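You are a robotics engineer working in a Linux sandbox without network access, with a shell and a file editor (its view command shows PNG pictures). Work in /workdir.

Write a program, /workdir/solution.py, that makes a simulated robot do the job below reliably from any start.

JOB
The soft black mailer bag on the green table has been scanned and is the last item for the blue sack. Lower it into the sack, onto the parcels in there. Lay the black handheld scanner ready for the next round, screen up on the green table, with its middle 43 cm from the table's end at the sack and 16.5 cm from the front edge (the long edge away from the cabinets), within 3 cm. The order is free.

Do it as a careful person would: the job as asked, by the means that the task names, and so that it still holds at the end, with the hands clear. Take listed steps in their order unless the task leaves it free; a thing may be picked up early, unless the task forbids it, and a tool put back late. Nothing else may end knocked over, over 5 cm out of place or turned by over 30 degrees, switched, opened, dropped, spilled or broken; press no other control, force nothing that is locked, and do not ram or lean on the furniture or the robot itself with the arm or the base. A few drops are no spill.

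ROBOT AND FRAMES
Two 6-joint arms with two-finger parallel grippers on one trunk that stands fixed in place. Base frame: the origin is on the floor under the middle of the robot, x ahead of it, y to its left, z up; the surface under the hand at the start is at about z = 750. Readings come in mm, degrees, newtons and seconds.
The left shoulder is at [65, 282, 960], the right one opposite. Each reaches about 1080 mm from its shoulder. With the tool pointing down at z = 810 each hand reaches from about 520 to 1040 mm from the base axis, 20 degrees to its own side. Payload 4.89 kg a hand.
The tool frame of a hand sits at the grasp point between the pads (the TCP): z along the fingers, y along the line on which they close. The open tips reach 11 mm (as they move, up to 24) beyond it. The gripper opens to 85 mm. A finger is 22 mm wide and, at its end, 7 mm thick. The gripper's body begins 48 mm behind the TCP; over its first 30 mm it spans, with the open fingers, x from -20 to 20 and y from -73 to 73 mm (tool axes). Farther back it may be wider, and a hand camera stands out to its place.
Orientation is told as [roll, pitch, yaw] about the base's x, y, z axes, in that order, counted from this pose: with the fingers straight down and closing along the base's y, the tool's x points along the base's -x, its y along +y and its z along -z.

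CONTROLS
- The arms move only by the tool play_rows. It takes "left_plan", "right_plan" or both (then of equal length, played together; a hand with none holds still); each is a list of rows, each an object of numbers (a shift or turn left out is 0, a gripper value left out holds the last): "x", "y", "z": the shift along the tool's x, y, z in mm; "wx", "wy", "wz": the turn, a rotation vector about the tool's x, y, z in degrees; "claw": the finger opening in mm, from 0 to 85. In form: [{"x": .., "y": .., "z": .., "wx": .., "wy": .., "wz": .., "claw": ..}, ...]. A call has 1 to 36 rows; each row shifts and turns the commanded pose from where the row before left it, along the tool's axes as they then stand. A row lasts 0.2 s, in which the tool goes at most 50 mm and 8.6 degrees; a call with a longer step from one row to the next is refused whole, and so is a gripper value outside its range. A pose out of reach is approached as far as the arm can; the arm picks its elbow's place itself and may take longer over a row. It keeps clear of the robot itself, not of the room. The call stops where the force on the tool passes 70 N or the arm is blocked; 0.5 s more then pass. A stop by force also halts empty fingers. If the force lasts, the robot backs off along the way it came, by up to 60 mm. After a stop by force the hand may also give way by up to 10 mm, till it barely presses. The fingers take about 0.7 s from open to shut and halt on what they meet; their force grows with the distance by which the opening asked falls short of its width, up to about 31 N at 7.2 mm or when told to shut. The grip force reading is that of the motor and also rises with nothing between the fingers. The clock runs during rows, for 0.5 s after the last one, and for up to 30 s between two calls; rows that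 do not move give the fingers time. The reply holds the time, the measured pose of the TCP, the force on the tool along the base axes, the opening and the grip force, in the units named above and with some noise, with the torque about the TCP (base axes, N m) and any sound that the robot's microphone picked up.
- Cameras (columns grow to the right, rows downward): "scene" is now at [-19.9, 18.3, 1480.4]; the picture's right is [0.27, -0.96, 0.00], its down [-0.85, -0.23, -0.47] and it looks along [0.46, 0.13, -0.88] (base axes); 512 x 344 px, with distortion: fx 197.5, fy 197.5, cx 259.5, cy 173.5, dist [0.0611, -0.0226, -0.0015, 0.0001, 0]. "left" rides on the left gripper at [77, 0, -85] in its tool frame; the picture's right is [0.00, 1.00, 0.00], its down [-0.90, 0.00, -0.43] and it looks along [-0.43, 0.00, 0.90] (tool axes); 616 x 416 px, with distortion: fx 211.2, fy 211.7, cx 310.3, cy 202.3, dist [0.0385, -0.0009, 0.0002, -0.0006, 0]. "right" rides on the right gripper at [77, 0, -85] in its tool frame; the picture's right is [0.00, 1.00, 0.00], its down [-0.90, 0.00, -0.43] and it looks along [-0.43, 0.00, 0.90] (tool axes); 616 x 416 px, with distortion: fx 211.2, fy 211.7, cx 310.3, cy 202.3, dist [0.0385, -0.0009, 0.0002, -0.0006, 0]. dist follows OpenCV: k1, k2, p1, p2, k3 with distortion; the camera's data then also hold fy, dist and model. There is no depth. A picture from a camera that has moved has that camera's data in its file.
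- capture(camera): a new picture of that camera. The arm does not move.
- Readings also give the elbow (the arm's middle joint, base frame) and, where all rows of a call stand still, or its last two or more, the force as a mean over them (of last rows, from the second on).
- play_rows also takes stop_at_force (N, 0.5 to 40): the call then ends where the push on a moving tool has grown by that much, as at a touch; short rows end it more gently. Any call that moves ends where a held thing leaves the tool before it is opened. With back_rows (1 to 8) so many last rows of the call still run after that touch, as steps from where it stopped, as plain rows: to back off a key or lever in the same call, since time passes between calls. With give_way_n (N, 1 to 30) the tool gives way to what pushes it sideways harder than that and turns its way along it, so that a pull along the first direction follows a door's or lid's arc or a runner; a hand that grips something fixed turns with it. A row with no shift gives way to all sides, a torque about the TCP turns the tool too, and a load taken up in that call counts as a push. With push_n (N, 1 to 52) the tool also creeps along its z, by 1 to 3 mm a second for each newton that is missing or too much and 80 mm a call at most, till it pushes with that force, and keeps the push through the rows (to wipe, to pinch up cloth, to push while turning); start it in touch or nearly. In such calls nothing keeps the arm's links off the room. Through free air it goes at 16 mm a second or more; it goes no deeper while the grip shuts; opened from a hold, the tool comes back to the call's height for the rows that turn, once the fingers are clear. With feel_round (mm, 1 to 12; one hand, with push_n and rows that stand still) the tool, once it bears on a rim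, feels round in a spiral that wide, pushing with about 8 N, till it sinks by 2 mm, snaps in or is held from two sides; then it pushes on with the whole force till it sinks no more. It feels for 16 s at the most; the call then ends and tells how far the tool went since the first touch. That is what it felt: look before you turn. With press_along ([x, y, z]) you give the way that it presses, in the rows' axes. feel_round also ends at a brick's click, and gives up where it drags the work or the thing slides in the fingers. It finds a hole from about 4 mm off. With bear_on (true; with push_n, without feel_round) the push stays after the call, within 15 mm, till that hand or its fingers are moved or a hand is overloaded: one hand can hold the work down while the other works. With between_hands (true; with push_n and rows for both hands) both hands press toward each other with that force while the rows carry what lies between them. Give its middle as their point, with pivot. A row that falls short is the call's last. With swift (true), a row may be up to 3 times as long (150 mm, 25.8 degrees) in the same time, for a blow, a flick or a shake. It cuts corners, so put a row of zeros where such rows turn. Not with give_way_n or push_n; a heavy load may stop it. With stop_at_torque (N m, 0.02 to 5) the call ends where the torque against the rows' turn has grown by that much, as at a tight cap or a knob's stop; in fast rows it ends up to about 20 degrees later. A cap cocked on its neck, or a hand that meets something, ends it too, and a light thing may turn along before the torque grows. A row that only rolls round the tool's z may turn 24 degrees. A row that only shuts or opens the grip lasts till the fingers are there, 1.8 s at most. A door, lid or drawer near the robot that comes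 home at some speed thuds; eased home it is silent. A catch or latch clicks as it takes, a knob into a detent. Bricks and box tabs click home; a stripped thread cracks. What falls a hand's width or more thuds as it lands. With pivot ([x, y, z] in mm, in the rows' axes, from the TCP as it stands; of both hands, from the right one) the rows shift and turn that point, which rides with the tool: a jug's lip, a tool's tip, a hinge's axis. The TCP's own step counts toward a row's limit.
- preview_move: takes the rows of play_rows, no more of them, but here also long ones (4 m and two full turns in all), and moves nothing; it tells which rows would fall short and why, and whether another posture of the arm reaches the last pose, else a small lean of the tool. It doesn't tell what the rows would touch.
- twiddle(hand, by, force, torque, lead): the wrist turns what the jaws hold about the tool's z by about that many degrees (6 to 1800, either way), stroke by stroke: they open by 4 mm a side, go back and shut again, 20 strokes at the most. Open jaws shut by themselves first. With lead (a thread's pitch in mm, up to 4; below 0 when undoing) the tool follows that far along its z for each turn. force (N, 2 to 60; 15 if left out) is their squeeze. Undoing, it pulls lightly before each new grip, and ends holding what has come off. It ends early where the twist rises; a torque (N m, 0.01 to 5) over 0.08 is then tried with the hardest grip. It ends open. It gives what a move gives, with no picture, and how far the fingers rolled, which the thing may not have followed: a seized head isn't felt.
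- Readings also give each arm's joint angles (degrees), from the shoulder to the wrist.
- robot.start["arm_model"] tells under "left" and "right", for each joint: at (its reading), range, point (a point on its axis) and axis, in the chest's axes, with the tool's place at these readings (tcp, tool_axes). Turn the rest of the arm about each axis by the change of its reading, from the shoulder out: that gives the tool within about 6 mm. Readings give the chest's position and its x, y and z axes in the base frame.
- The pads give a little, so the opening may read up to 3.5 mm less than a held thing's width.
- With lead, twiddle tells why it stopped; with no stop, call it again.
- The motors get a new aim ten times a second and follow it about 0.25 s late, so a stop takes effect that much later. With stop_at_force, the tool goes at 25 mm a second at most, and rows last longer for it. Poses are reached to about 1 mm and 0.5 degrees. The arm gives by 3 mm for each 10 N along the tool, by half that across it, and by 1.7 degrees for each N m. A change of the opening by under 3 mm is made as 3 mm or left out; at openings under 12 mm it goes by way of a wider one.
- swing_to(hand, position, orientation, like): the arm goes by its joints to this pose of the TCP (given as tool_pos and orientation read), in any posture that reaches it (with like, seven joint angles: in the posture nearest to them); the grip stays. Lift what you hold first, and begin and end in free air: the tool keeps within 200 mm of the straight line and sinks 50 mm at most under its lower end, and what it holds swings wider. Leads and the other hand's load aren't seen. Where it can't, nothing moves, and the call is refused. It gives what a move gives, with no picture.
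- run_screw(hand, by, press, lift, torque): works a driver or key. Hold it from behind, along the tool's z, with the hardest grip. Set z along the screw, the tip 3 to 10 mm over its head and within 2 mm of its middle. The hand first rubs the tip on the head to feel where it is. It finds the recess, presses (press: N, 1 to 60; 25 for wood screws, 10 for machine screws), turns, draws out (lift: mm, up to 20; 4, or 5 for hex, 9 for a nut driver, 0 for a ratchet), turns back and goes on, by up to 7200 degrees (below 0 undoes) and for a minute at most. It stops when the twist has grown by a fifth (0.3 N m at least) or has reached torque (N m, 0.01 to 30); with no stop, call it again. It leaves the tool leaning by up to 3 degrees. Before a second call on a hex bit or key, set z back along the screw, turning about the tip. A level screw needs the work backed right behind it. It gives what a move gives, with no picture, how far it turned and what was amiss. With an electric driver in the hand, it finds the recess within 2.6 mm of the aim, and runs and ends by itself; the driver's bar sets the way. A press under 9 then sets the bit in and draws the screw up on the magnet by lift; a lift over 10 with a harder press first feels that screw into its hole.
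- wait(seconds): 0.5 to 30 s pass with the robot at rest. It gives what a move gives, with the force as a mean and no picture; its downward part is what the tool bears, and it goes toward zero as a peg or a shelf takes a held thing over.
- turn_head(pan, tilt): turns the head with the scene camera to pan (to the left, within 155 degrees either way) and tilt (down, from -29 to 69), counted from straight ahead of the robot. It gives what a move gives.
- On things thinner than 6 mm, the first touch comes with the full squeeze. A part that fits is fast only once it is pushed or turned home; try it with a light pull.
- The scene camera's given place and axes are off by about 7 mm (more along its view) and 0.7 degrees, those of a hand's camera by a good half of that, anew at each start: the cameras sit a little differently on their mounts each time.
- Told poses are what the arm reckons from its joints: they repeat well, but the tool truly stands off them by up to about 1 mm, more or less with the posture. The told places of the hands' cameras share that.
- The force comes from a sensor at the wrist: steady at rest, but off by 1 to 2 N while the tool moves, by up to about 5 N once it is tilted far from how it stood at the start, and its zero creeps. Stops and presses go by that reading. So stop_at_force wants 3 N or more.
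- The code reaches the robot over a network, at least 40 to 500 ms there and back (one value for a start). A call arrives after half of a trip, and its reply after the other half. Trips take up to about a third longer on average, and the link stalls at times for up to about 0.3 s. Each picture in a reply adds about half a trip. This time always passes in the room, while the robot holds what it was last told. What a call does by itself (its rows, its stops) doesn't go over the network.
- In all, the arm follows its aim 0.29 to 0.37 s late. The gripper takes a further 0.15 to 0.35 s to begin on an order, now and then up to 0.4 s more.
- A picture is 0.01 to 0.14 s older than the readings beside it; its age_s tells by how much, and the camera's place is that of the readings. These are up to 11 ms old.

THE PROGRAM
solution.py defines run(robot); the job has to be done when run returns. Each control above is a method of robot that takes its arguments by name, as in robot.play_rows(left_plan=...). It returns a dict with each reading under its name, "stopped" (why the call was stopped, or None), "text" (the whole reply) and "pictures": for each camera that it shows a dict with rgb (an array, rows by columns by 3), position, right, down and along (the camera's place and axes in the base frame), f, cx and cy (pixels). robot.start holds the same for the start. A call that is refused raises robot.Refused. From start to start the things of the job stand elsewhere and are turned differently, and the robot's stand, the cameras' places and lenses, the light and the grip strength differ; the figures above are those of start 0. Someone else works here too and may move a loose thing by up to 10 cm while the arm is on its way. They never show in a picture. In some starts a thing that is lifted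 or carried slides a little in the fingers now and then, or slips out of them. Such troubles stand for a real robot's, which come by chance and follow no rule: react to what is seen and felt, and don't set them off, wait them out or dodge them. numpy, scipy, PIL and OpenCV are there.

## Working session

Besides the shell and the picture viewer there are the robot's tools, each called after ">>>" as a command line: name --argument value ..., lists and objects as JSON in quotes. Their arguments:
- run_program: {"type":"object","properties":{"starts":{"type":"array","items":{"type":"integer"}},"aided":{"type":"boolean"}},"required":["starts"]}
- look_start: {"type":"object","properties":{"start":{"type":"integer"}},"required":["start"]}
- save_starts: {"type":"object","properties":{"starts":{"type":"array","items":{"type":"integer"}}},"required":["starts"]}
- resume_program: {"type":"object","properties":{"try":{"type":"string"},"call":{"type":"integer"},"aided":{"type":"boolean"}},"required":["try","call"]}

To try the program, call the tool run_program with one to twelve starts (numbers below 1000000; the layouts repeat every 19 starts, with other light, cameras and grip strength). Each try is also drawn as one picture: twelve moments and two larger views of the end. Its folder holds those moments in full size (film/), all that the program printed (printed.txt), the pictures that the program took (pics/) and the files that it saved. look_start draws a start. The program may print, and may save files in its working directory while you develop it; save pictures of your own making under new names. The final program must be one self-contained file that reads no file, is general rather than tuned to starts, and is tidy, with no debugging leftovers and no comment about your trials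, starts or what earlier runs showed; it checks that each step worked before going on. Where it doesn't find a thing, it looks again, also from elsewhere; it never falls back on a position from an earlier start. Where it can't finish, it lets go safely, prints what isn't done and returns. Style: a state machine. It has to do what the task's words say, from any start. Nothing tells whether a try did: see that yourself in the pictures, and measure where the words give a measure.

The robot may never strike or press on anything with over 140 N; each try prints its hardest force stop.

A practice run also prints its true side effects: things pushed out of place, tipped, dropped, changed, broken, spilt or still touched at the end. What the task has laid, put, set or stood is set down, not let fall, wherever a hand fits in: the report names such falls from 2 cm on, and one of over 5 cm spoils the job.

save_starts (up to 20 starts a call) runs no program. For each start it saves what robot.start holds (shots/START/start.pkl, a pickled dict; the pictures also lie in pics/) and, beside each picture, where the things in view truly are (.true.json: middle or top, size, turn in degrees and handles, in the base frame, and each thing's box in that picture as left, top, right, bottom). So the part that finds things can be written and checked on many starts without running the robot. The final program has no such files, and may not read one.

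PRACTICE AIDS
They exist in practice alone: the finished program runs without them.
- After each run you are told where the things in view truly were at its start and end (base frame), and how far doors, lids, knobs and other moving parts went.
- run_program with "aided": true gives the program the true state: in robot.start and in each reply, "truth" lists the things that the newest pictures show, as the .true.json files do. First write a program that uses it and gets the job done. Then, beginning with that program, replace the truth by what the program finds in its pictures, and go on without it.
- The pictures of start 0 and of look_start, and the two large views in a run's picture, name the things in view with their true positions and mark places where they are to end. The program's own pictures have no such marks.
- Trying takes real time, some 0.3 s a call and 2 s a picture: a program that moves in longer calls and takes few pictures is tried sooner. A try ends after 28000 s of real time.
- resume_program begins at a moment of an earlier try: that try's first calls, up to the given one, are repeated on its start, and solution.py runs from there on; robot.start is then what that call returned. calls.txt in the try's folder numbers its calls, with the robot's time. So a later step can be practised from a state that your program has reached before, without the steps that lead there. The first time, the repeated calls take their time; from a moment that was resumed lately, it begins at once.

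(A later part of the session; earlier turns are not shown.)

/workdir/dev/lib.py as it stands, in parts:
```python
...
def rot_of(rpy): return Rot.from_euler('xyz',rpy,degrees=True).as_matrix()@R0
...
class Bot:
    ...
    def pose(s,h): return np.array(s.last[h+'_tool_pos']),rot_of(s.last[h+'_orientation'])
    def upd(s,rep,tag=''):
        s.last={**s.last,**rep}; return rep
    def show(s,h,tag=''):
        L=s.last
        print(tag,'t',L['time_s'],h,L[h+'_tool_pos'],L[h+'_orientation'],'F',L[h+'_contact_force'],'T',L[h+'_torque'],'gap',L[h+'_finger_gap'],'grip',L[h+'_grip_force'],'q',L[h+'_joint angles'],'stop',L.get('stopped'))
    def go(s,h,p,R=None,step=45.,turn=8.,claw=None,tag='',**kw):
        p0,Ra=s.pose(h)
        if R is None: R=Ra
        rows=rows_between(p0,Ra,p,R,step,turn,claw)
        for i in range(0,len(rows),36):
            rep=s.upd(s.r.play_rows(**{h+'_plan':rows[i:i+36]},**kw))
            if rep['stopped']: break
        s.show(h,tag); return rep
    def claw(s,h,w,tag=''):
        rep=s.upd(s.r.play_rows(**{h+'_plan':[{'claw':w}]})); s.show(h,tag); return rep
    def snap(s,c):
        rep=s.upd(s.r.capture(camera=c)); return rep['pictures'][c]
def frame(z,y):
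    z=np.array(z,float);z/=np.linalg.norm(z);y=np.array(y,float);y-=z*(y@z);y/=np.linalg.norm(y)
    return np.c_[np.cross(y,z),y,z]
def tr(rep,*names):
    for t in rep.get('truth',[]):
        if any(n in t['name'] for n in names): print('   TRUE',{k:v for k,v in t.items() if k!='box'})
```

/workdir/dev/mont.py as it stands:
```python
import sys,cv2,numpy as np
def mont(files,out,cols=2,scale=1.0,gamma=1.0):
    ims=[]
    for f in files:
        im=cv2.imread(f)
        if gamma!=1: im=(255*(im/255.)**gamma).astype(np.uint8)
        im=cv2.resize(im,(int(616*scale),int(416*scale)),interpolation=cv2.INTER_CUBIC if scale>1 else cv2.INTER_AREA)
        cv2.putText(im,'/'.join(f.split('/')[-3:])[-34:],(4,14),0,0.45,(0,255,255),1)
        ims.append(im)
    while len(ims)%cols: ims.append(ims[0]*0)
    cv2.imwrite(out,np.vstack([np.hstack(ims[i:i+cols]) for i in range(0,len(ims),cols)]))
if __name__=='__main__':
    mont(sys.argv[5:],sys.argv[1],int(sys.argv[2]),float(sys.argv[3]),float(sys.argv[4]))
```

>>> run_program --starts '[0]' --aided true

```text
start 0: the program ran to its end; ended at 35 s after 24 calls; force stops 0; side effects: none; picture: runs/003_start0/film.png
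truly, at the start (base frame, mm): black mailer bag middle [519.0, -21.0, 874.0]; blue sack middle [815.0, 476.0, 321.0]; handheld scanner middle [886.0, 7.0, 760.0], turned -37.0 degrees; green table top [677.0, -499.0, 750.0], turned -94.0 degrees; held parcel middle [520.0, -30.0, 804.0], turned -90.0 degrees; tall parcel middle [891.0, -422.0, 843.0], turned -45.0 degrees; long parcel middle [711.0, -533.0, 787.0], turned -52.0 degrees; front scan key middle [851.0, -41.0, 770.0], slid to -0.0 (shut 0.0, open 1.0); left scan key middle [863.0, 39.0, 760.0], slid to -0.0 (shut 0.0, open 1.0); orange-taped parcel middle [1001.0, -211.0, 765.0], turned -87.0 degrees
truly, at the end (base frame, mm): black mailer bag middle [518.0, -6.0, 874.0]; blue sack middle [815.0, 476.0, 321.0]; handheld scanner middle [886.0, 7.0, 760.0], turned -37.0 degrees; green table top [677.0, -499.0, 750.0], turned -94.0 degrees; held parcel middle [520.0, -26.0, 804.0], turned -89.0 degrees; tall parcel middle [891.0, -422.0, 843.0], turned -45.0 degrees; long parcel middle [711.0, -533.0, 787.0], turned -52.0 degrees; front scan key middle [851.0, -41.0, 770.0], slid to -0.0 (shut 0.0, open 1.0); orange-taped parcel middle [1001.0, -211.0, 765.0], turned -87.0 degrees
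truly, parts that move: front scan key slides from 0 (shut) to 1 (open) mm: -0 at the start, -0 to -0 on the way, -0 at the end; left scan key slides from 0 (shut) to 1 (open) mm: -0 at the start, -0 to -0 on the way, -0 at the end
5.2] T [-0.21, 0.05, 0.0] gap 70.4 grip 2.0 q [31.6, 25.4, 0.0, 94.8, 120.5, 89.6, 31.4] stop stopped in row 1 (left hand): the force on the tool changed by as much as was asked; the commanded pose now lies on the row's line, as far along as the tool got
 t 25.6 left [519.3, -21.5, 905.6] [-0.5, -0.1, -0.1] F [0.5, -0.4, 4.8] T [-0.16, 0.04, 0.0] gap 70.4 grip 1.6 q [31.6, 25.4, 0.0, 94.7, 120.4, 89.7, 31.5] stop None
   TRUE {'name': 'black mailer bag', 'centre': [519.0, -21.0, 874.0], 'corners': [[641.0, -45.0, 874.0], [572.0, 91.0, 874.0], [400.0, 4.0, 875.0], [469.0, -131.0, 874.0]], 'top_z': 893.0}
   TRUE {'name': 'handheld scanner', 'centre': [886.0, 7.0, 760.0], 'size': [80.0, 160.0, 21.0], 'yaw': -37.0, 'tilt': 0, 'foot_top_z': [750.0, 771.0]}
   TRUE {'name': 'held parcel', 'centre': [520.0, -30.0, 804.0], 'size': [139.0, 148.0, 108.0], 'yaw': -90.0, 'tilt': 0, 'foot_top_z': [750.0, 858.0]}
 t 31.5 left [520.3, -22.7, 912.6] [-0.3, -0.1, -0.2] F [0.4, -2.4, 18.6] T [0.02, 0.11, -0.08] gap 5.6 grip 6.0 q [31.7, 25.2, 0.0, 93.9, 119.3, 89.8, 31.5] stop None
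   TRUE {'name': 'black mailer bag', 'centre': [519.0, -6.0, 874.0], 'corners': [[643.0, -20.0, 875.0], [562.0, 110.0, 874.0], [399.0, 10.0, 875.0], [478.0, -119.0, 876.0]], 'top_z': 892.0}
   TRUE {'name': 'handheld scanner', 'centre': [886.0, 7.0, 760.0], 'size': [80.0, 160.0, 21.0], 'yaw': -37.0, 'tilt': 0, 'foot_top_z': [750.0, 771.0]}
   TRUE {'name': 'held parcel', 'centre': [520.0, -26.0, 804.0], 'size': [139.0, 148.0, 108.0], 'yaw': -89.0, 'tilt': 0, 'foot_top_z': [750.0, 858.0]}
 t 33.1 left [518.9, -20.7, 955.1] [0.0, 0.1, -0.1] F [0.1, -0.2, -0.2] T [0.04, 0.03, -0.01] gap 0.0 grip 24.7 q [31.7, 22.5, 0.0, 90.9, 113.3, 89.9, 31.5] stop stopped in row 4 (left hand): the held thing left the tool; the commanded pose is now the measured one
 t 34.7 left [518.9, -20.7, 955.3] [0.0, 0.2, -0.1] F [0.2, -0.5, -0.2] T [0.07, 0.04, -0.01] gap 0.0 grip 25.3 q [31.7, 22.5, 0.0, 90.8, 113.2, 89.9, 31.5] stop None
   TRUE {'name': 'black mailer bag', 'centre': [518.0, -6.0, 874.0], 'corners': [[642.0, -19.0, 874.0], [563.0, 110.0, 874.0], [398.0, 10.0, 874.0], [478.0, -119.0, 875.0]], 'top_z': 893.0}
   TRUE {'name': 'handheld scanner', 'centre': [886.0, 7.0, 760.0], 'size': [80.0, 160.0, 21.0], 'yaw': -37.0, 'tilt': 0, 'foot_top_z': [750.0, 771.0]}
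   TRUE {'name': 'held parcel', 'centre': [520.0, -26.0, 804.0], 'size': [139.0, 148.0, 108.0], 'yaw': -89.0, 'tilt': 0, 'foot_top_z': [750.0, 858.0]}
```

```bash
cd /workdir; P=runs/003_start0; grep -v TRUE $P/printed.txt | cut -c1-260; ls $P/pics/*.png; python3 dev/mont.py pics/a.png 3 1 0.7 $(ls $P/pics/*.png | grep -v 000_ | head -9)
```

```text
[[ 0.90230382  0.         -0.43110071]
 [-0.43110071  0.         -0.90230382]
 [ 0.          1.          0.        ]]
 t 4.8 left [650.1, 300.2, 999.8] [45.0, -0.1, 154.4] F [0.7, -0.5, 0.5] T [0.0, 0.01, -0.13] gap 85.2 grip 0.1 q [-14.6, 27.0, 0.0, 79.9, 73.9, 57.3, 130.0] stop None
 t 6.8 left [620.5, 200.1, 900.2] [89.7, 0.2, 154.5] F [0.6, -0.1, 1.2] T [-0.06, -0.09, -0.17] gap 85.2 grip 0.0 q [-11.5, 50.9, 0.0, 74.3, 35.8, 37.0, 90.2] stop None
 t 8.3 left [599.8, 149.5, 874.1] [90.2, -0.2, 154.4] F [0.2, -0.6, 1.3] T [-0.04, -0.1, -0.15] gap 85.2 grip 0.1 q [-7.3, 51.4, 0.0, 78.5, 39.7, 32.9, 89.9] stop None
 t 9.7 left [619.7, 199.9, 899.5] [90.1, 0.2, 154.6] F [0.0, -1.0, 0.9] T [-0.11, -0.08, -0.18] gap 85.2 grip 0.0 q [-11.5, 51.1, 0.0, 74.4, 35.4, 36.9, 89.7] stop None
 t 11.7 left [650.6, 300.3, 1000.8] [45.0, -0.2, 154.6] F [0.3, -0.4, 0.2] T [-0.06, -0.01, -0.12] gap 85.2 grip 0.2 q [-14.6, 26.9, 0.0, 79.8, 73.9, 57.3, 130.2] stop None
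 t 16.5 left [518.6, 100.1, 998.9] [-0.1, -0.5, -0.2] F [0.5, 0.1, -0.3] T [0.0, 0.09, -0.01] gap 85.2 grip 0.0 q [21.1, 10.0, 0.0, 100.6, 111.2, 90.1, 20.9] stop None
 t 17.9 left [517.8, -20.9, 949.8] [0.4, 0.2, -0.1] F [0.7, -0.1, 0.1] T [-0.01, 0.1, 0.0] gap 70.4 grip 0.0 q [31.8, 22.8, 0.0, 91.2, 113.7, 90.2, 31.7] stop None
 t 20.9 left [519.2, -21.2, 906.8] [-0.1, 0.1, -0.1] F [0.1, 0.1, 2.1] T [-0.04, 0.04, -0.01] gap 70.4 grip 0.4 q [31.7, 25.5, 0.0, 94.3, 119.8, 89.9, 31.6] stop stopped in row 2 (left hand): the force on the tool changed by as much as was asked; the commanded
 t 22.5 left [519.1, -21.2, 906.9] [0.0, 0.1, -0.1] F [0.1, 0.0, 2.2] T [-0.06, 0.02, 0.0] gap 70.4 grip 0.6 q [31.7, 25.5, 0.0, 94.3, 119.7, 90.0, 31.6] stop None
 t 24.0 left [519.3, -21.6, 905.4] [-0.5, -0.1, -0.1] F [0.7, -0.2, 5.2] T [-0.21, 0.05, 0.0] gap 70.4 grip 2.0 q [31.6, 25.4, 0.0, 94.8, 120.5, 89.6, 31.4] stop stopped in row 1 (left hand): the force on the tool changed by as much as was asked; the commanded
 t 25.6 left [519.3, -21.5, 905.6] [-0.5, -0.1, -0.1] F [0.5, -0.4, 4.8] T [-0.16, 0.04, 0.0] gap 70.4 grip 1.6 q [31.6, 25.4, 0.0, 94.7, 120.4, 89.7, 31.5] stop None
 t 31.5 left [520.3, -22.7, 912.6] [-0.3, -0.1, -0.2] F [0.4, -2.4, 18.6] T [0.02, 0.11, -0.08] gap 5.6 grip 6.0 q [31.7, 25.2, 0.0, 93.9, 119.3, 89.8, 31.5] stop None
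 t 33.1 left [518.9, -20.7, 955.1] [0.0, 0.1, -0.1] F [0.1, -0.2, -0.2] T [0.04, 0.03, -0.01] gap 0.0 grip 24.7 q [31.7, 22.5, 0.0, 90.9, 113.3, 89.9, 31.5] stop stopped in row 4 (left hand): the held thing left the tool; the commanded pose is now the measured
 t 34.7 left [518.9, -20.7, 955.3] [0.0, 0.2, -0.1] F [0.2, -0.5, -0.2] T [0.07, 0.04, -0.01] gap 0.0 grip 25.3 q [31.7, 22.5, 0.0, 90.8, 113.2, 89.9, 31.5] stop None
runs/003_start0/pics/000_left.png
runs/003_start0/pics/000_right.png
runs/003_start0/pics/000_scene.png
runs/003_start0/pics/004_left.png
runs/003_start0/pics/005_scene.png
runs/003_start0/pics/007_left.png
runs/003_start0/pics/013_left.png
runs/003_start0/pics/017_left.png
runs/003_start0/pics/020_left.png
runs/003_start0/pics/023_left.png
runs/003_start0/pics/026_left.png
runs/003_start0/pics/027_scene.png
runs/003_start0/pics/028_right.png
```

View /workdir/pics/a.png

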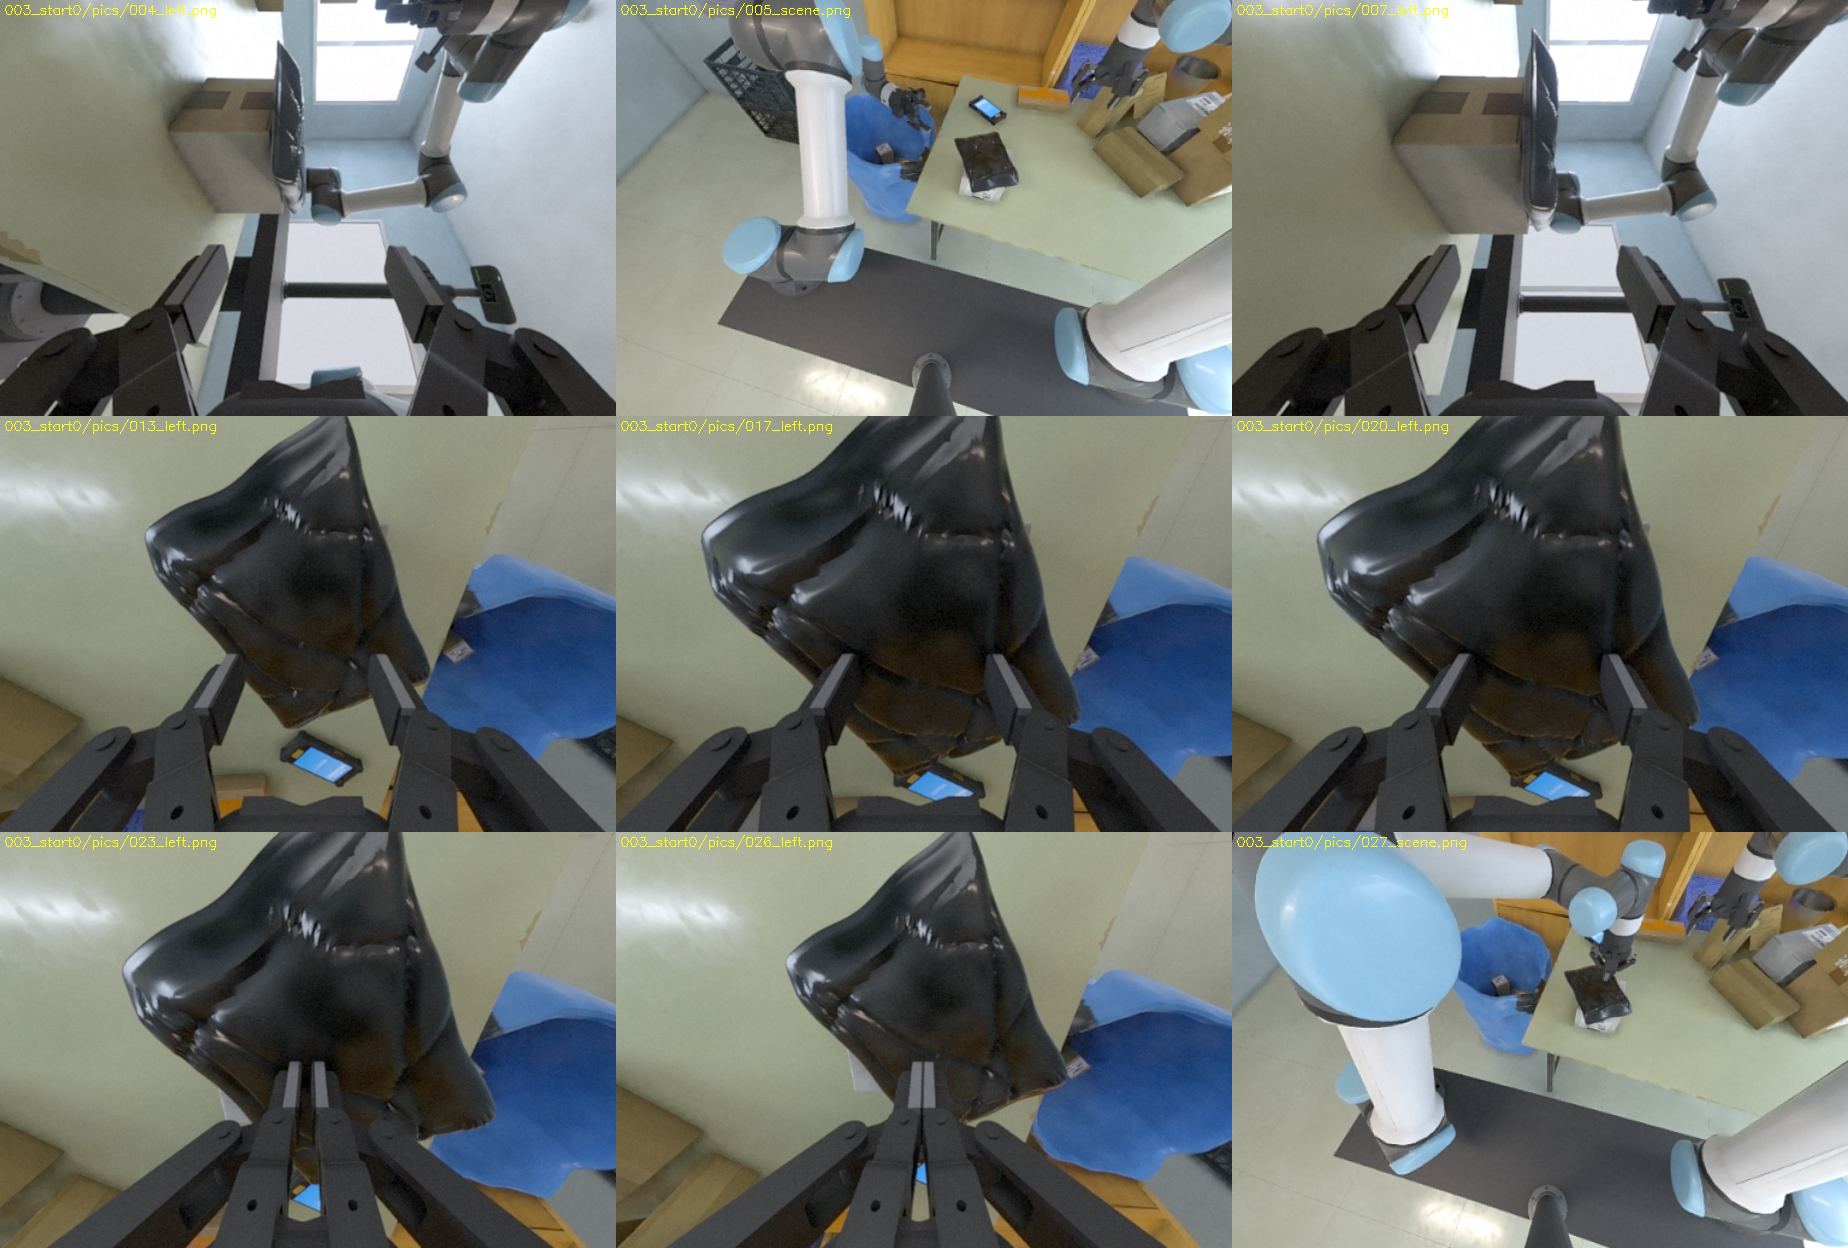

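```bash
cd /workdir; cat > dev/e3.py <<'E'
def run(robot):
    b=Bot(robot)
    d=np.array([-.43,-.9,0]); d/=np.linalg.norm(d)
    R=frame(d,[0,0,1])
    c=np.array([572,91,874.])
    b.go('left',[650,300,1000],frame([-.43,-.9,-1],[-.43,-.9,1]))
    b.go('left',c-60*d,R,claw=60); b.snap('left')
    b.go('left',c+24*d,R,step=10); b.snap('left'); tr(b.last,'mailer','held p')
    b.claw('left',0); b.upd(robot.wait(seconds=.5)); b.show('left'); b.snap('left'); tr(b.last,'mailer','held p')
    b.go('left',c+24*d+[0,0,40],R,step=10);  b.upd(robot.wait(seconds=.5)); b.show('left'); b.snap('left'); tr(b.last,'mailer','held p')
    b.go('left',c+24*d+[0,0,150],R,step=20);  b.upd(robot.wait(seconds=.5)); b.show('left'); b.snap('left'); b.snap('scene'); tr(b.last,'mailer','held p')
    b.go('left',[680,380,1020],R,step=20);  b.upd(robot.wait(seconds=.5)); b.show('left'); b.snap('left'); tr(b.last,'mailer','held p')
    b.go('left',[750,450,1000],frame([0,0,-1],d),step=20,turn=5);  b.upd(robot.wait(seconds=.5)); b.show('left'); b.snap('left'); b.snap('scene'); b.snap('right'); tr(b.last,'mailer','held p')
E
cat dev/lib.py dev/e3.py > solution.py
```

```text
(no output)
```

>>> run_program --starts '[0]' --aided true

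```text
start 0: the program ran to its end; ended at 32 s after 23 calls; force stops 0; side effects: mailer is still touched; picture: runs/004_start0/film.png
truly, at the start (base frame, mm): black mailer bag middle [519.0, -21.0, 874.0]; blue sack middle [815.0, 476.0, 321.0]; handheld scanner middle [886.0, 7.0, 760.0], turned -37.0 degrees; green table top [677.0, -499.0, 750.0], turned -94.0 degrees; held parcel middle [520.0, -30.0, 804.0], turned -90.0 degrees; tall parcel middle [891.0, -422.0, 843.0], turned -45.0 degrees; long parcel middle [711.0, -533.0, 787.0], turned -52.0 degrees; front scan key middle [851.0, -41.0, 770.0], slid to -0.0 (shut 0.0, open 1.0); left scan key middle [863.0, 39.0, 760.0], slid to -0.0 (shut 0.0, open 1.0); orange-taped parcel middle [1001.0, -211.0, 765.0], turned -87.0 degrees
truly, at the end (base frame, mm): black mailer bag middle [748.0, 450.0, 899.0]; blue sack middle [815.0, 476.0, 321.0]; handheld scanner middle [886.0, 7.0, 760.0], turned -37.0 degrees; green table top [677.0, -499.0, 750.0], turned -94.0 degrees; held parcel middle [520.0, -30.0, 804.0], turned -90.0 degrees; tall parcel middle [891.0, -422.0, 843.0], turned -45.0 degrees; long parcel middle [711.0, -533.0, 787.0], turned -52.0 degrees; front scan key middle [851.0, -41.0, 770.0], slid to -0.0 (shut 0.0, open 1.0); orange-taped parcel middle [1001.0, -211.0, 765.0], turned -87.0 degrees
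truly, parts that move: front scan key slides from 0 (shut) to 1 (open) mm: -0 at the start, -0 to -0 on the way, -0 at the end; left scan key slides from 0 (shut) to 1 (open) mm: -0 at the start, -0 to -0 on the way, -0 at the end
2] T [0.08, -0.17, -0.18] gap 24.8 grip 31.0 q [-0.2, 44.8, 0.0, 84.2, 39.3, 25.5, 90.1] stop None
   TRUE {'name': 'black mailer bag', 'centre': [519.0, -20.0, 898.0], 'corners': [[641.0, -43.0, 905.0], [571.0, 91.0, 915.0], [402.0, 7.0, 890.0], [472.0, -126.0, 867.0]], 'top_z': 928.0}
   TRUE {'name': 'held parcel', 'centre': [520.0, -30.0, 804.0], 'size': [139.0, 148.0, 108.0], 'yaw': -90.0, 'tilt': 0, 'foot_top_z': [750.0, 858.0]}
 t 18.5 left [561.8, 69.9, 1024.6] [90.0, 0.0, 154.3] F [0.4, -0.7, -1.4] T [0.06, -0.15, -0.22] gap 24.8 grip 30.8 q [-0.2, 37.0, 0.0, 79.5, 26.5, 25.9, 90.0] stop None
 t 19.6 left [561.8, 69.8, 1024.5] [90.0, 0.0, 154.3] F [0.5, -0.4, -1.3] T [0.08, -0.17, -0.21] gap 24.8 grip 30.8 q [-0.2, 37.0, 0.0, 79.5, 26.4, 25.9, 89.9] stop None
   TRUE {'name': 'black mailer bag', 'centre': [519.0, -19.0, 1007.0], 'corners': [[641.0, -43.0, 1016.0], [572.0, 91.0, 1026.0], [402.0, 9.0, 999.0], [472.0, -124.0, 975.0]], 'top_z': 1039.0}
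   TRUE {'name': 'held parcel', 'centre': [520.0, -30.0, 804.0], 'size': [139.0, 148.0, 108.0], 'yaw': -90.0, 'tilt': 0, 'foot_top_z': [750.0, 858.0]}
 t 24.1 left [680.7, 380.4, 1019.1] [90.0, 0.0, 154.3] F [0.1, -0.9, -1.1] T [0.12, -0.18, -0.18] gap 24.8 grip 31.0 q [-24.1, 55.8, 0.0, 46.0, 11.7, 49.9, 90.0] stop None
 t 25.3 left [680.7, 380.3, 1019.3] [90.0, 0.0, 154.3] F [0.1, -0.9, -0.8] T [0.16, -0.2, -0.17] gap 24.8 grip 30.7 q [-24.1, 55.8, 0.0, 46.0, 11.7, 49.9, 90.0] stop None
   TRUE {'name': 'black mailer bag', 'centre': [638.0, 292.0, 1002.0], 'corners': [[760.0, 267.0, 1010.0], [691.0, 402.0, 1020.0], [521.0, 319.0, 994.0], [590.0, 187.0, 970.0]], 'top_z': 1033.0}
   TRUE {'name': 'held parcel', 'centre': [520.0, -30.0, 804.0], 'size': [139.0, 148.0, 108.0], 'yaw': -90.0, 'tilt': 0, 'foot_top_z': [750.0, 858.0]}
 t 30.0 left [749.4, 450.5, 1000.9] [0.3, -0.2, 154.8] F [-0.2, -0.8, -2.6] T [0.11, -0.04, 0.01] gap 24.8 grip 31.3 q [-13.8, 27.7, 0.0, 76.1, 103.4, 89.9, 141.1] stop None
 t 31.1 left [749.4, 450.5, 1000.4] [0.2, -0.1, 154.8] F [0.2, -0.7, -2.5] T [0.1, 0.02, 0.01] gap 24.8 grip 31.4 q [-13.7, 27.6, 0.0, 76.2, 103.6, 90.0, 141.1] stop None
   TRUE {'name': 'black mailer bag', 'centre': [748.0, 450.0, 899.0], 'corners': [[852.0, 414.0, 928.0], [657.0, 505.0, 873.0], [641.0, 499.0, 871.0], [858.0, 398.0, 930.0]], 'top_z': 1024.0}
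   TRUE {'name': 'held parcel', 'centre': [520.0, -30.0, 804.0], 'size': [139.0, 148.0, 108.0], 'yaw': -90.0, 'tilt': 0, 'foot_top_z': [750.0, 858.0]}
```

```bash
cd /workdir; P=$(ls -d runs/* | tail -1); cat $P/printed.txt | cut -c1-260 | grep -v "held p"; python3 dev/mont.py pics/a.png 3 0.9 0.7 $(ls $P/pics/*.png | grep -v 000_ | tail -9)
```

```text
 t 4.8 left [649.7, 300.4, 1000.1] [44.9, 0.0, 154.3] F [1.0, -0.4, 0.7] T [0.01, 0.03, -0.16] gap 85.2 grip 0.1 q [-14.6, 26.9, 0.0, 79.9, 74.0, 57.4, 129.8] stop None
 t 6.8 left [598.4, 144.4, 874.1] [90.2, 0.1, 154.7] F [0.5, -0.1, 1.4] T [-0.05, -0.09, -0.17] gap 60.4 grip 0.0 q [-7.0, 51.2, 0.0, 79.0, 39.9, 32.2, 89.6] stop None
 t 9.8 left [562.1, 69.0, 873.8] [90.0, 0.1, 154.3] F [0.3, -0.2, 1.0] T [-0.08, -0.09, -0.17] gap 60.4 grip 0.1 q [-0.1, 48.7, 0.0, 84.1, 42.8, 25.8, 89.8] stop None
   TRUE {'name': 'black mailer bag', 'centre': [519.0, -21.0, 874.0], 'corners': [[641.0, -45.0, 874.0], [572.0, 91.0, 874.0], [400.0, 5.0, 874.0], [469.0, -131.0, 875.0]], 'top_z': 893.0}
 t 12.2 left [562.2, 69.1, 873.7] [90.0, 0.1, 154.2] F [0.4, -0.2, 0.9] T [-0.06, -0.1, -0.17] gap 24.8 grip 30.8 q [-0.1, 48.8, 0.0, 84.0, 42.8, 25.9, 89.9] stop None
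 t 13.3 left [562.2, 69.1, 873.7] [90.0, 0.1, 154.2] F [0.6, -0.1, 1.0] T [-0.04, -0.1, -0.19] gap 24.8 grip 31.6 q [-0.1, 48.8, 0.0, 84.0, 42.8, 25.9, 89.9] stop None
   TRUE {'name': 'black mailer bag', 'centre': [518.0, -21.0, 874.0], 'corners': [[641.0, -45.0, 874.0], [572.0, 91.0, 875.0], [400.0, 4.0, 874.0], [469.0, -131.0, 874.0]], 'top_z': 893.0}
 t 15.3 left [561.2, 69.1, 913.7] [89.9, 0.1, 154.7] F [0.4, -0.4, -0.8] T [0.14, -0.2, -0.19] gap 24.8 grip 31.0 q [-0.2, 44.8, 0.0, 84.3, 39.3, 25.5, 90.2] stop None
 t 16.4 left [561.3, 69.0, 913.7] [89.9, 0.1, 154.7] F [0.3, -0.3, -1.2] T [0.08, -0.17, -0.18] gap 24.8 grip 31.0 q [-0.2, 44.8, 0.0, 84.2, 39.3, 25.5, 90.1] stop None
   TRUE {'name': 'black mailer bag', 'centre': [519.0, -20.0, 898.0], 'corners': [[641.0, -43.0, 905.0], [571.0, 91.0, 915.0], [402.0, 7.0, 890.0], [472.0, -126.0, 867.0]], 'top_z': 928.0}
 t 18.5 left [561.8, 69.9, 1024.6] [90.0, 0.0, 154.3] F [0.4, -0.7, -1.4] T [0.06, -0.15, -0.22] gap 24.8 grip 30.8 q [-0.2, 37.0, 0.0, 79.5, 26.5, 25.9, 90.0] stop None
 t 19.6 left [561.8, 69.8, 1024.5] [90.0, 0.0, 154.3] F [0.5, -0.4, -1.3] T [0.08, -0.17, -0.21] gap 24.8 grip 30.8 q [-0.2, 37.0, 0.0, 79.5, 26.4, 25.9, 89.9] stop None
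   TRUE {'name': 'black mailer bag', 'centre': [519.0, -19.0, 1007.0], 'corners': [[641.0, -43.0, 1016.0], [572.0, 91.0, 1026.0], [402.0, 9.0, 999.0], [472.0, -124.0, 975.0]], 'top_z': 1039.0}
 t 24.1 left [680.7, 380.4, 1019.1] [90.0, 0.0, 154.3] F [0.1, -0.9, -1.1] T [0.12, -0.18, -0.18] gap 24.8 grip 31.0 q [-24.1, 55.8, 0.0, 46.0, 11.7, 49.9, 90.0] stop None
 t 25.3 left [680.7, 380.3, 1019.3] [90.0, 0.0, 154.3] F [0.1, -0.9, -0.8] T [0.16, -0.2, -0.17] gap 24.8 grip 30.7 q [-24.1, 55.8, 0.0, 46.0, 11.7, 49.9, 90.0] stop None
   TRUE {'name': 'black mailer bag', 'centre': [638.0, 292.0, 1002.0], 'corners': [[760.0, 267.0, 1010.0], [691.0, 402.0, 1020.0], [521.0, 319.0, 994.0], [590.0, 187.0, 970.0]], 'top_z': 1033.0}
 t 30.0 left [749.4, 450.5, 1000.9] [0.3, -0.2, 154.8] F [-0.2, -0.8, -2.6] T [0.11, -0.04, 0.01] gap 24.8 grip 31.3 q [-13.8, 27.7, 0.0, 76.1, 103.4, 89.9, 141.1] stop None
 t 31.1 left [749.4, 450.5, 1000.4] [0.2, -0.1, 154.8] F [0.2, -0.7, -2.5] T [0.1, 0.02, 0.01] gap 24.8 grip 31.4 q [-13.7, 27.6, 0.0, 76.2, 103.6, 90.0, 141.1] stop None
   TRUE {'name': 'black mailer bag', 'centre': [748.0, 450.0, 899.0], 'corners': [[852.0, 414.0, 928.0], [657.0, 505.0, 873.0], [641.0, 499.0, 871.0], [858.0, 398.0, 930.0]], 'top_z': 1024.0}
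```

View /workdir/pics/a.png

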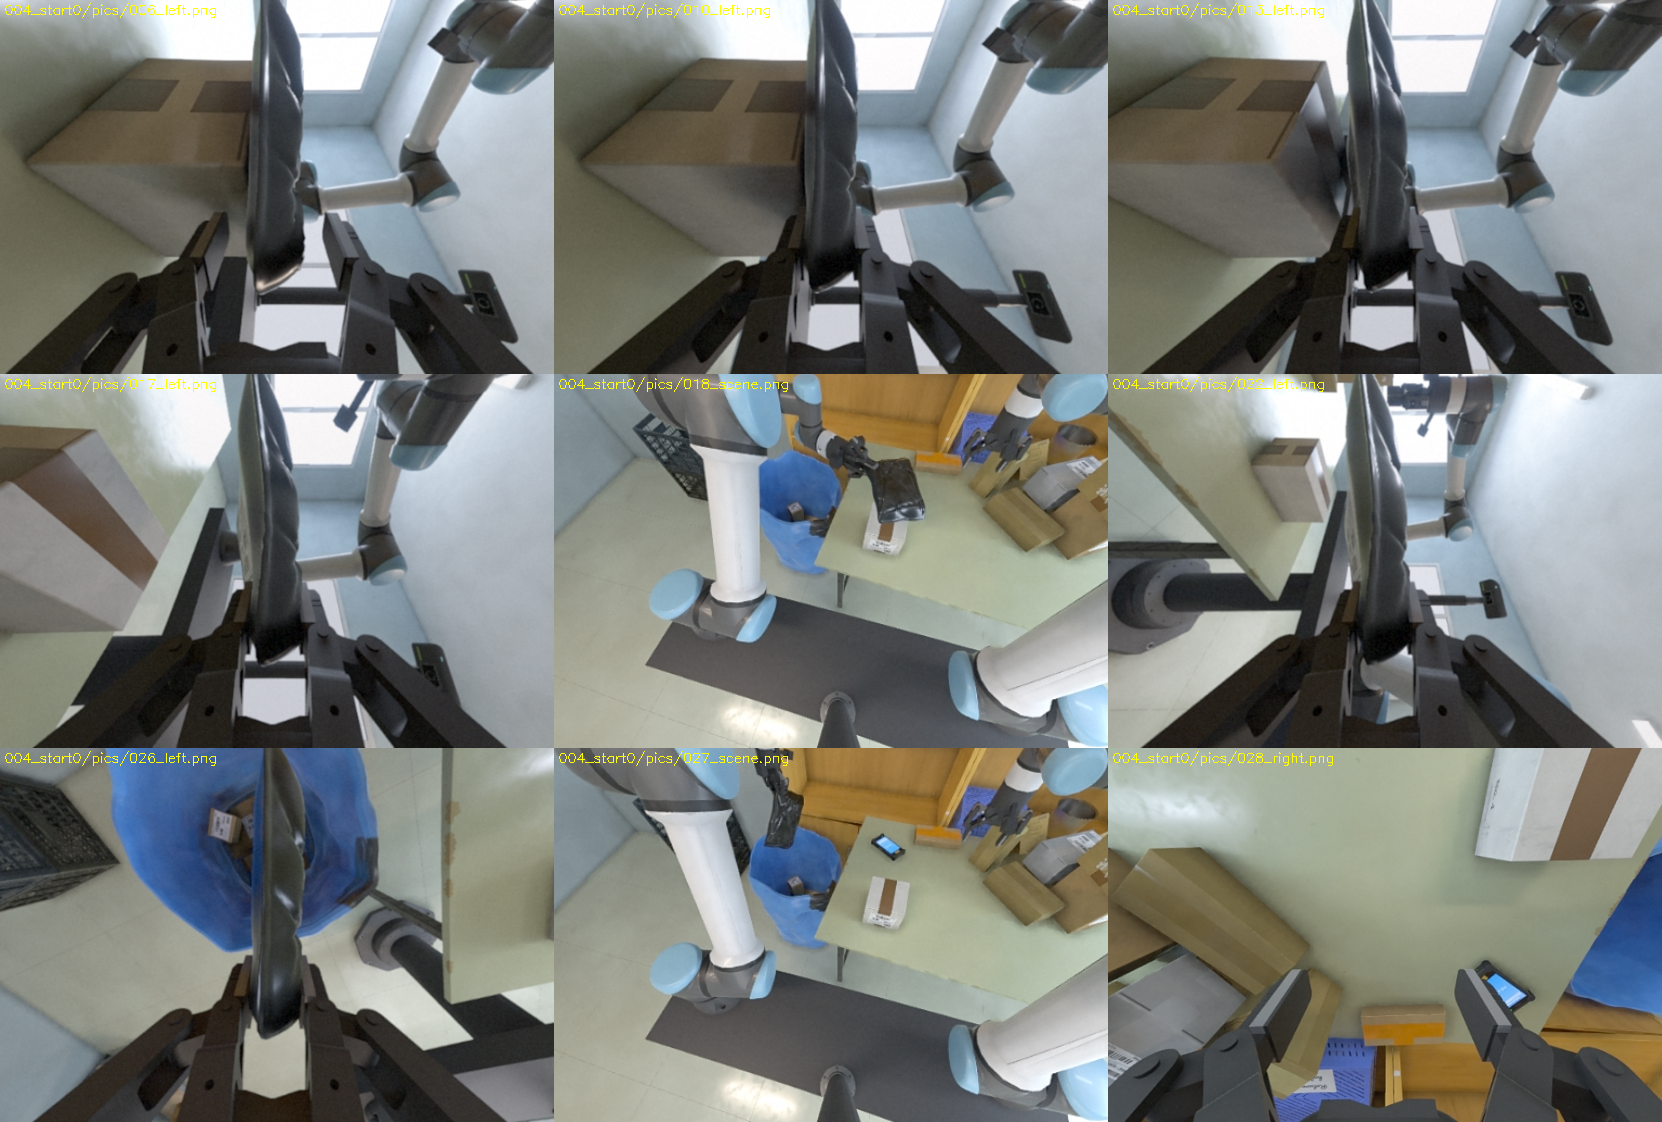

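```bash
cd /workdir; cat > dev/e4.py <<'E'
def run(robot):
    b=Bot(robot)
    D=rot_of([0,0,0])
    for p in [(760,330,950),(900,330,900),(900,620,850),(760,620,900),(850,476,850)]:
        b.go('left',p,D); b.snap('left')
    for p in [(800,420,600),(800,530,600),(860,530,520),(860,420,520)]:
        b.go('left',p,D); b.snap('left')
    b.go('left',(820,476,560),D,claw=0); tr(b.last,'sack')
    b.go('left',(820,200,560),D,stop_at_force=3); b.snap('left'); tr(b.last,'sack')
    p,_=b.pose('left')
    b.go('left',p-[0,25,0],D,stop_at_force=6); b.snap('left'); tr(b.last,'sack')
    b.go('left',(820,476,560),D); b.snap('left'); tr(b.last,'sack')
    b.go('left',(760,476,420),D); b.snap('left'); tr(b.last,'sack')
    b.go('left',(760,476,240),D,stop_at_force=3); b.snap('left'); b.snap('scene'); tr(b.last,'sack')
    b.go('left',(800,476,800),D); b.snap('left'); tr(b.last,'sack')
E
cat dev/lib.py dev/e4.py > solution.py
```

```text
(no output)
```

>>> run_program --starts '[0]' --aided true

```text
start 0: the program ran to its end; ended at 48 s after 32 calls; force stops 0; side effects: none; picture: runs/005_start0/film.png
truly, at the start (base frame, mm): black mailer bag middle [519.0, -21.0, 874.0]; blue sack middle [815.0, 476.0, 321.0]; handheld scanner middle [886.0, 7.0, 760.0], turned -37.0 degrees; green table top [677.0, -499.0, 750.0], turned -94.0 degrees; held parcel middle [520.0, -30.0, 804.0], turned -90.0 degrees; tall parcel middle [891.0, -422.0, 843.0], turned -45.0 degrees; long parcel middle [711.0, -533.0, 787.0], turned -52.0 degrees; front scan key middle [851.0, -41.0, 770.0], slid to -0.0 (shut 0.0, open 1.0); left scan key middle [863.0, 39.0, 760.0], slid to -0.0 (shut 0.0, open 1.0); orange-taped parcel middle [1001.0, -211.0, 765.0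], turned -87.0 degrees
truly, at the end (base frame, mm): black mailer bag middle [519.0, -21.0, 874.0]; blue sack middle [814.0, 476.0, 320.0]; handheld scanner middle [886.0, 7.0, 760.0], turned -37.0 degrees; green table top [677.0, -499.0, 750.0], turned -94.0 degrees; held parcel middle [520.0, -30.0, 804.0], turned -90.0 degrees; tall parcel middle [891.0, -422.0, 843.0], turned -45.0 degrees; long parcel middle [711.0, -533.0, 787.0], turned -52.0 degrees; front scan key middle [851.0, -41.0, 770.0], slid to -0.0 (shut 0.0, open 1.0); orange-taped parcel middle [1001.0, -211.0, 765.0], turned -87.0 degrees
truly, parts that move: front scan key slides from 0 (shut) to 1 (open) mm: -0 at the start, -0 to -0 on the way, -0 at the end; left scan key slides from 0 (shut) to 1 (open) mm: -0 at the start, -0 to -0 on the way, -0 at the end; left cabinet left door turns from 0 (shut) to 100 (open) degrees: 4.6 at the start, 4.6 to 4.6 on the way, 4.6 at the end; left cabinet right door turns from 0 (shut) to 100 (open) degrees: 4.2 at the start, 4.2 to 4.2 on the way, 4.2 at the end
T [-0.01, 0.04, -0.02] gap 0.0 grip 25.2 q [5.6, 72.9, 0.0, 63.2, 136.0, 90.1, 5.6] stop stopped in row 7 (left hand): the force on the tool changed by as much as was asked; the commanded pose now lies on the row's line, as far along as the tool got
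   TRUE {'name': 'blue sack', 'centre': [816.0, 450.0, 314.0], 'corners': [[1040.0, 661.0, 496.0], [652.0, 660.0, 8.0], [615.0, 178.0, 513.0], [898.0, 167.0, 595.0]], 'top_z': 663.0}
 t 33.3 left [820.7, 210.7, 559.8] [-0.3, 0.1, 0.0] F [0.4, 0.1, 0.4] T [0.07, 0.06, -0.01] gap 0.0 grip 24.6 q [5.5, 72.9, 0.0, 63.3, 136.1, 89.7, 5.5] stop stopped in row 1 (left hand): the force on the tool changed by as much as was asked; the commanded pose now lies on the row's line, as far along as the tool got
   TRUE {'name': 'blue sack', 'centre': [816.0, 450.0, 314.0], 'corners': [[1040.0, 660.0, 496.0], [652.0, 660.0, 9.0], [615.0, 177.0, 513.0], [899.0, 166.0, 595.0]], 'top_z': 663.0}
 t 35.6 left [819.3, 476.1, 561.9] [0.4, 0.2, 0.0] F [0.2, -0.3, 0.2] T [0.05, 0.03, -0.01] gap 0.0 grip 25.0 q [-14.3, 70.0, 0.0, 70.2, 140.2, 90.4, -14.3] stop None
   TRUE {'name': 'blue sack', 'centre': [814.0, 476.0, 320.0], 'corners': [[1036.0, 699.0, 490.0], [641.0, 679.0, 541.0], [611.0, 222.0, 535.0], [899.0, 222.0, 525.0]], 'top_z': 660.0}
 t 37.4 left [760.9, 476.4, 420.3] [-0.1, -0.2, 0.0] F [0.6, -0.3, 0.1] T [0.05, 0.1, 0.0] gap 0.0 grip 25.3 q [-15.6, 82.4, 0.0, 72.2, 154.8, 89.9, -15.6] stop None
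   TRUE {'name': 'blue sack', 'centre': [809.0, 477.0, 319.0], 'corners': [[1023.0, 695.0, 495.0], [600.0, 669.0, 589.0], [606.0, 231.0, 540.0], [896.0, 224.0, 527.0]], 'top_z': 661.0}
 t 44.3 left [760.4, 476.7, 278.7] [0.0, -0.3, 0.0] F [0.2, 0.2, 2.1] T [0.01, 0.01, 0.02] gap 0.0 grip 20.9 q [-15.7, 101.9, 0.0, 51.9, 154.1, 89.9, -15.7] stop stopped in row 5 (left hand): the force on the tool changed by as much as was asked; the commanded pose now lies on the row's line, as far along as the tool got
   TRUE {'name': 'blue sack', 'centre': [803.0, 480.0, 317.0], 'corners': [[1045.0, 345.0, 583.0], [1008.0, 695.0, 496.0], [551.0, 638.0, 519.0], [599.0, 243.0, 543.0]], 'top_z': 663.0}
 t 47.9 left [801.8, 473.6, 799.1] [0.3, 0.4, 0.0] F [0.2, -0.4, -0.3] T [0.06, 0.03, -0.02] gap 0.0 grip 25.2 q [-14.4, 45.8, 0.0, 77.3, 122.9, 90.4, -14.4] stop None
   TRUE {'name': 'blue sack', 'centre': [814.0, 476.0, 320.0], 'corners': [[1035.0, 699.0, 490.0], [639.0, 680.0, 540.0], [611.0, 223.0, 536.0], [899.0, 223.0, 525.0]], 'top_z': 660.0}
```

```bash
cd /workdir; P=$(ls -d runs/* | tail -1); cat $P/printed.txt | cut -c1-260 | tail -16; python3 dev/mont.py pics/a.png 3 1 0.7 $(ls $P/pics/*.png | grep -v 000_ | head -9);  python3 dev/mont.py pics/b.png 3 0.7 0.7 $(ls $P/pics/*.png | grep -v 000_ | tail -7|head -6)
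```

```text
 t 16.7 left [860.3, 530.4, 520.8] [0.1, 0.4, -0.1] F [-0.2, -0.3, -0.1] T [0.05, -0.04, 0.01] gap 85.2 grip 0.0 q [-17.3, 79.5, 0.0, 54.9, 134.0, 90.2, -17.5] stop None
 t 18.2 left [860.6, 419.8, 520.2] [-0.2, -0.4, -0.1] F [0.3, -0.1, -0.1] T [0.0, 0.06, -0.01] gap 85.2 grip 0.1 q [-9.7, 78.5, 0.0, 57.8, 136.6, 89.8, -9.8] stop None
 t 20.3 left [819.2, 475.9, 559.3] [-0.2, 0.0, 0.0] F [0.5, -0.4, 0.2] T [0.07, 0.06, -0.01] gap 0.0 grip 24.7 q [-14.4, 70.2, 0.0, 70.2, 140.4, 89.9, -14.4] stop None
   TRUE {'name': 'blue sack', 'centre': [815.0, 476.0, 321.0], 'corners': [[1036.0, 699.0, 490.0], [641.0, 680.0, 541.0], [611.0, 224.0, 536.0], [899.0, 224.0, 525.0]], 'top_z': 660.0}
 t 32.0 left [820.4, 211.7, 559.9] [0.1, 0.2, 0.0] F [0.3, 0.7, 0.6] T [-0.01, 0.04, -0.02] gap 0.0 grip 25.2 q [5.6, 72.9, 0.0, 63.2, 136.0, 90.1, 5.6] stop stopped in row 7 (left hand): the force on the tool changed by as much as was asked; the commanded pos
   TRUE {'name': 'blue sack', 'centre': [816.0, 450.0, 314.0], 'corners': [[1040.0, 661.0, 496.0], [652.0, 660.0, 8.0], [615.0, 178.0, 513.0], [898.0, 167.0, 595.0]], 'top_z': 663.0}
 t 33.3 left [820.7, 210.7, 559.8] [-0.3, 0.1, 0.0] F [0.4, 0.1, 0.4] T [0.07, 0.06, -0.01] gap 0.0 grip 24.6 q [5.5, 72.9, 0.0, 63.3, 136.1, 89.7, 5.5] stop stopped in row 1 (left hand): the force on the tool changed by as much as was asked; the commanded pos
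   TRUE {'name': 'blue sack', 'centre': [816.0, 450.0, 314.0], 'corners': [[1040.0, 660.0, 496.0], [652.0, 660.0, 9.0], [615.0, 177.0, 513.0], [899.0, 166.0, 595.0]], 'top_z': 663.0}
 t 35.6 left [819.3, 476.1, 561.9] [0.4, 0.2, 0.0] F [0.2, -0.3, 0.2] T [0.05, 0.03, -0.01] gap 0.0 grip 25.0 q [-14.3, 70.0, 0.0, 70.2, 140.2, 90.4, -14.3] stop None
   TRUE {'name': 'blue sack', 'centre': [814.0, 476.0, 320.0], 'corners': [[1036.0, 699.0, 490.0], [641.0, 679.0, 541.0], [611.0, 222.0, 535.0], [899.0, 222.0, 525.0]], 'top_z': 660.0}
 t 37.4 left [760.9, 476.4, 420.3] [-0.1, -0.2, 0.0] F [0.6, -0.3, 0.1] T [0.05, 0.1, 0.0] gap 0.0 grip 25.3 q [-15.6, 82.4, 0.0, 72.2, 154.8, 89.9, -15.6] stop None
   TRUE {'name': 'blue sack', 'centre': [809.0, 477.0, 319.0], 'corners': [[1023.0, 695.0, 495.0], [600.0, 669.0, 589.0], [606.0, 231.0, 540.0], [896.0, 224.0, 527.0]], 'top_z': 661.0}
 t 44.3 left [760.4, 476.7, 278.7] [0.0, -0.3, 0.0] F [0.2, 0.2, 2.1] T [0.01, 0.01, 0.02] gap 0.0 grip 20.9 q [-15.7, 101.9, 0.0, 51.9, 154.1, 89.9, -15.7] stop stopped in row 5 (left hand): the force on the tool changed by as much as was asked; the commanded
   TRUE {'name': 'blue sack', 'centre': [803.0, 480.0, 317.0], 'corners': [[1045.0, 345.0, 583.0], [1008.0, 695.0, 496.0], [551.0, 638.0, 519.0], [599.0, 243.0, 543.0]], 'top_z': 663.0}
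 t 47.9 left [801.8, 473.6, 799.1] [0.3, 0.4, 0.0] F [0.2, -0.4, -0.3] T [0.06, 0.03, -0.02] gap 0.0 grip 25.2 q [-14.4, 45.8, 0.0, 77.3, 122.9, 90.4, -14.4] stop None
   TRUE {'name': 'blue sack', 'centre': [814.0, 476.0, 320.0], 'corners': [[1035.0, 699.0, 490.0], [639.0, 680.0, 540.0], [611.0, 223.0, 536.0], [899.0, 223.0, 525.0]], 'top_z': 660.0}
```

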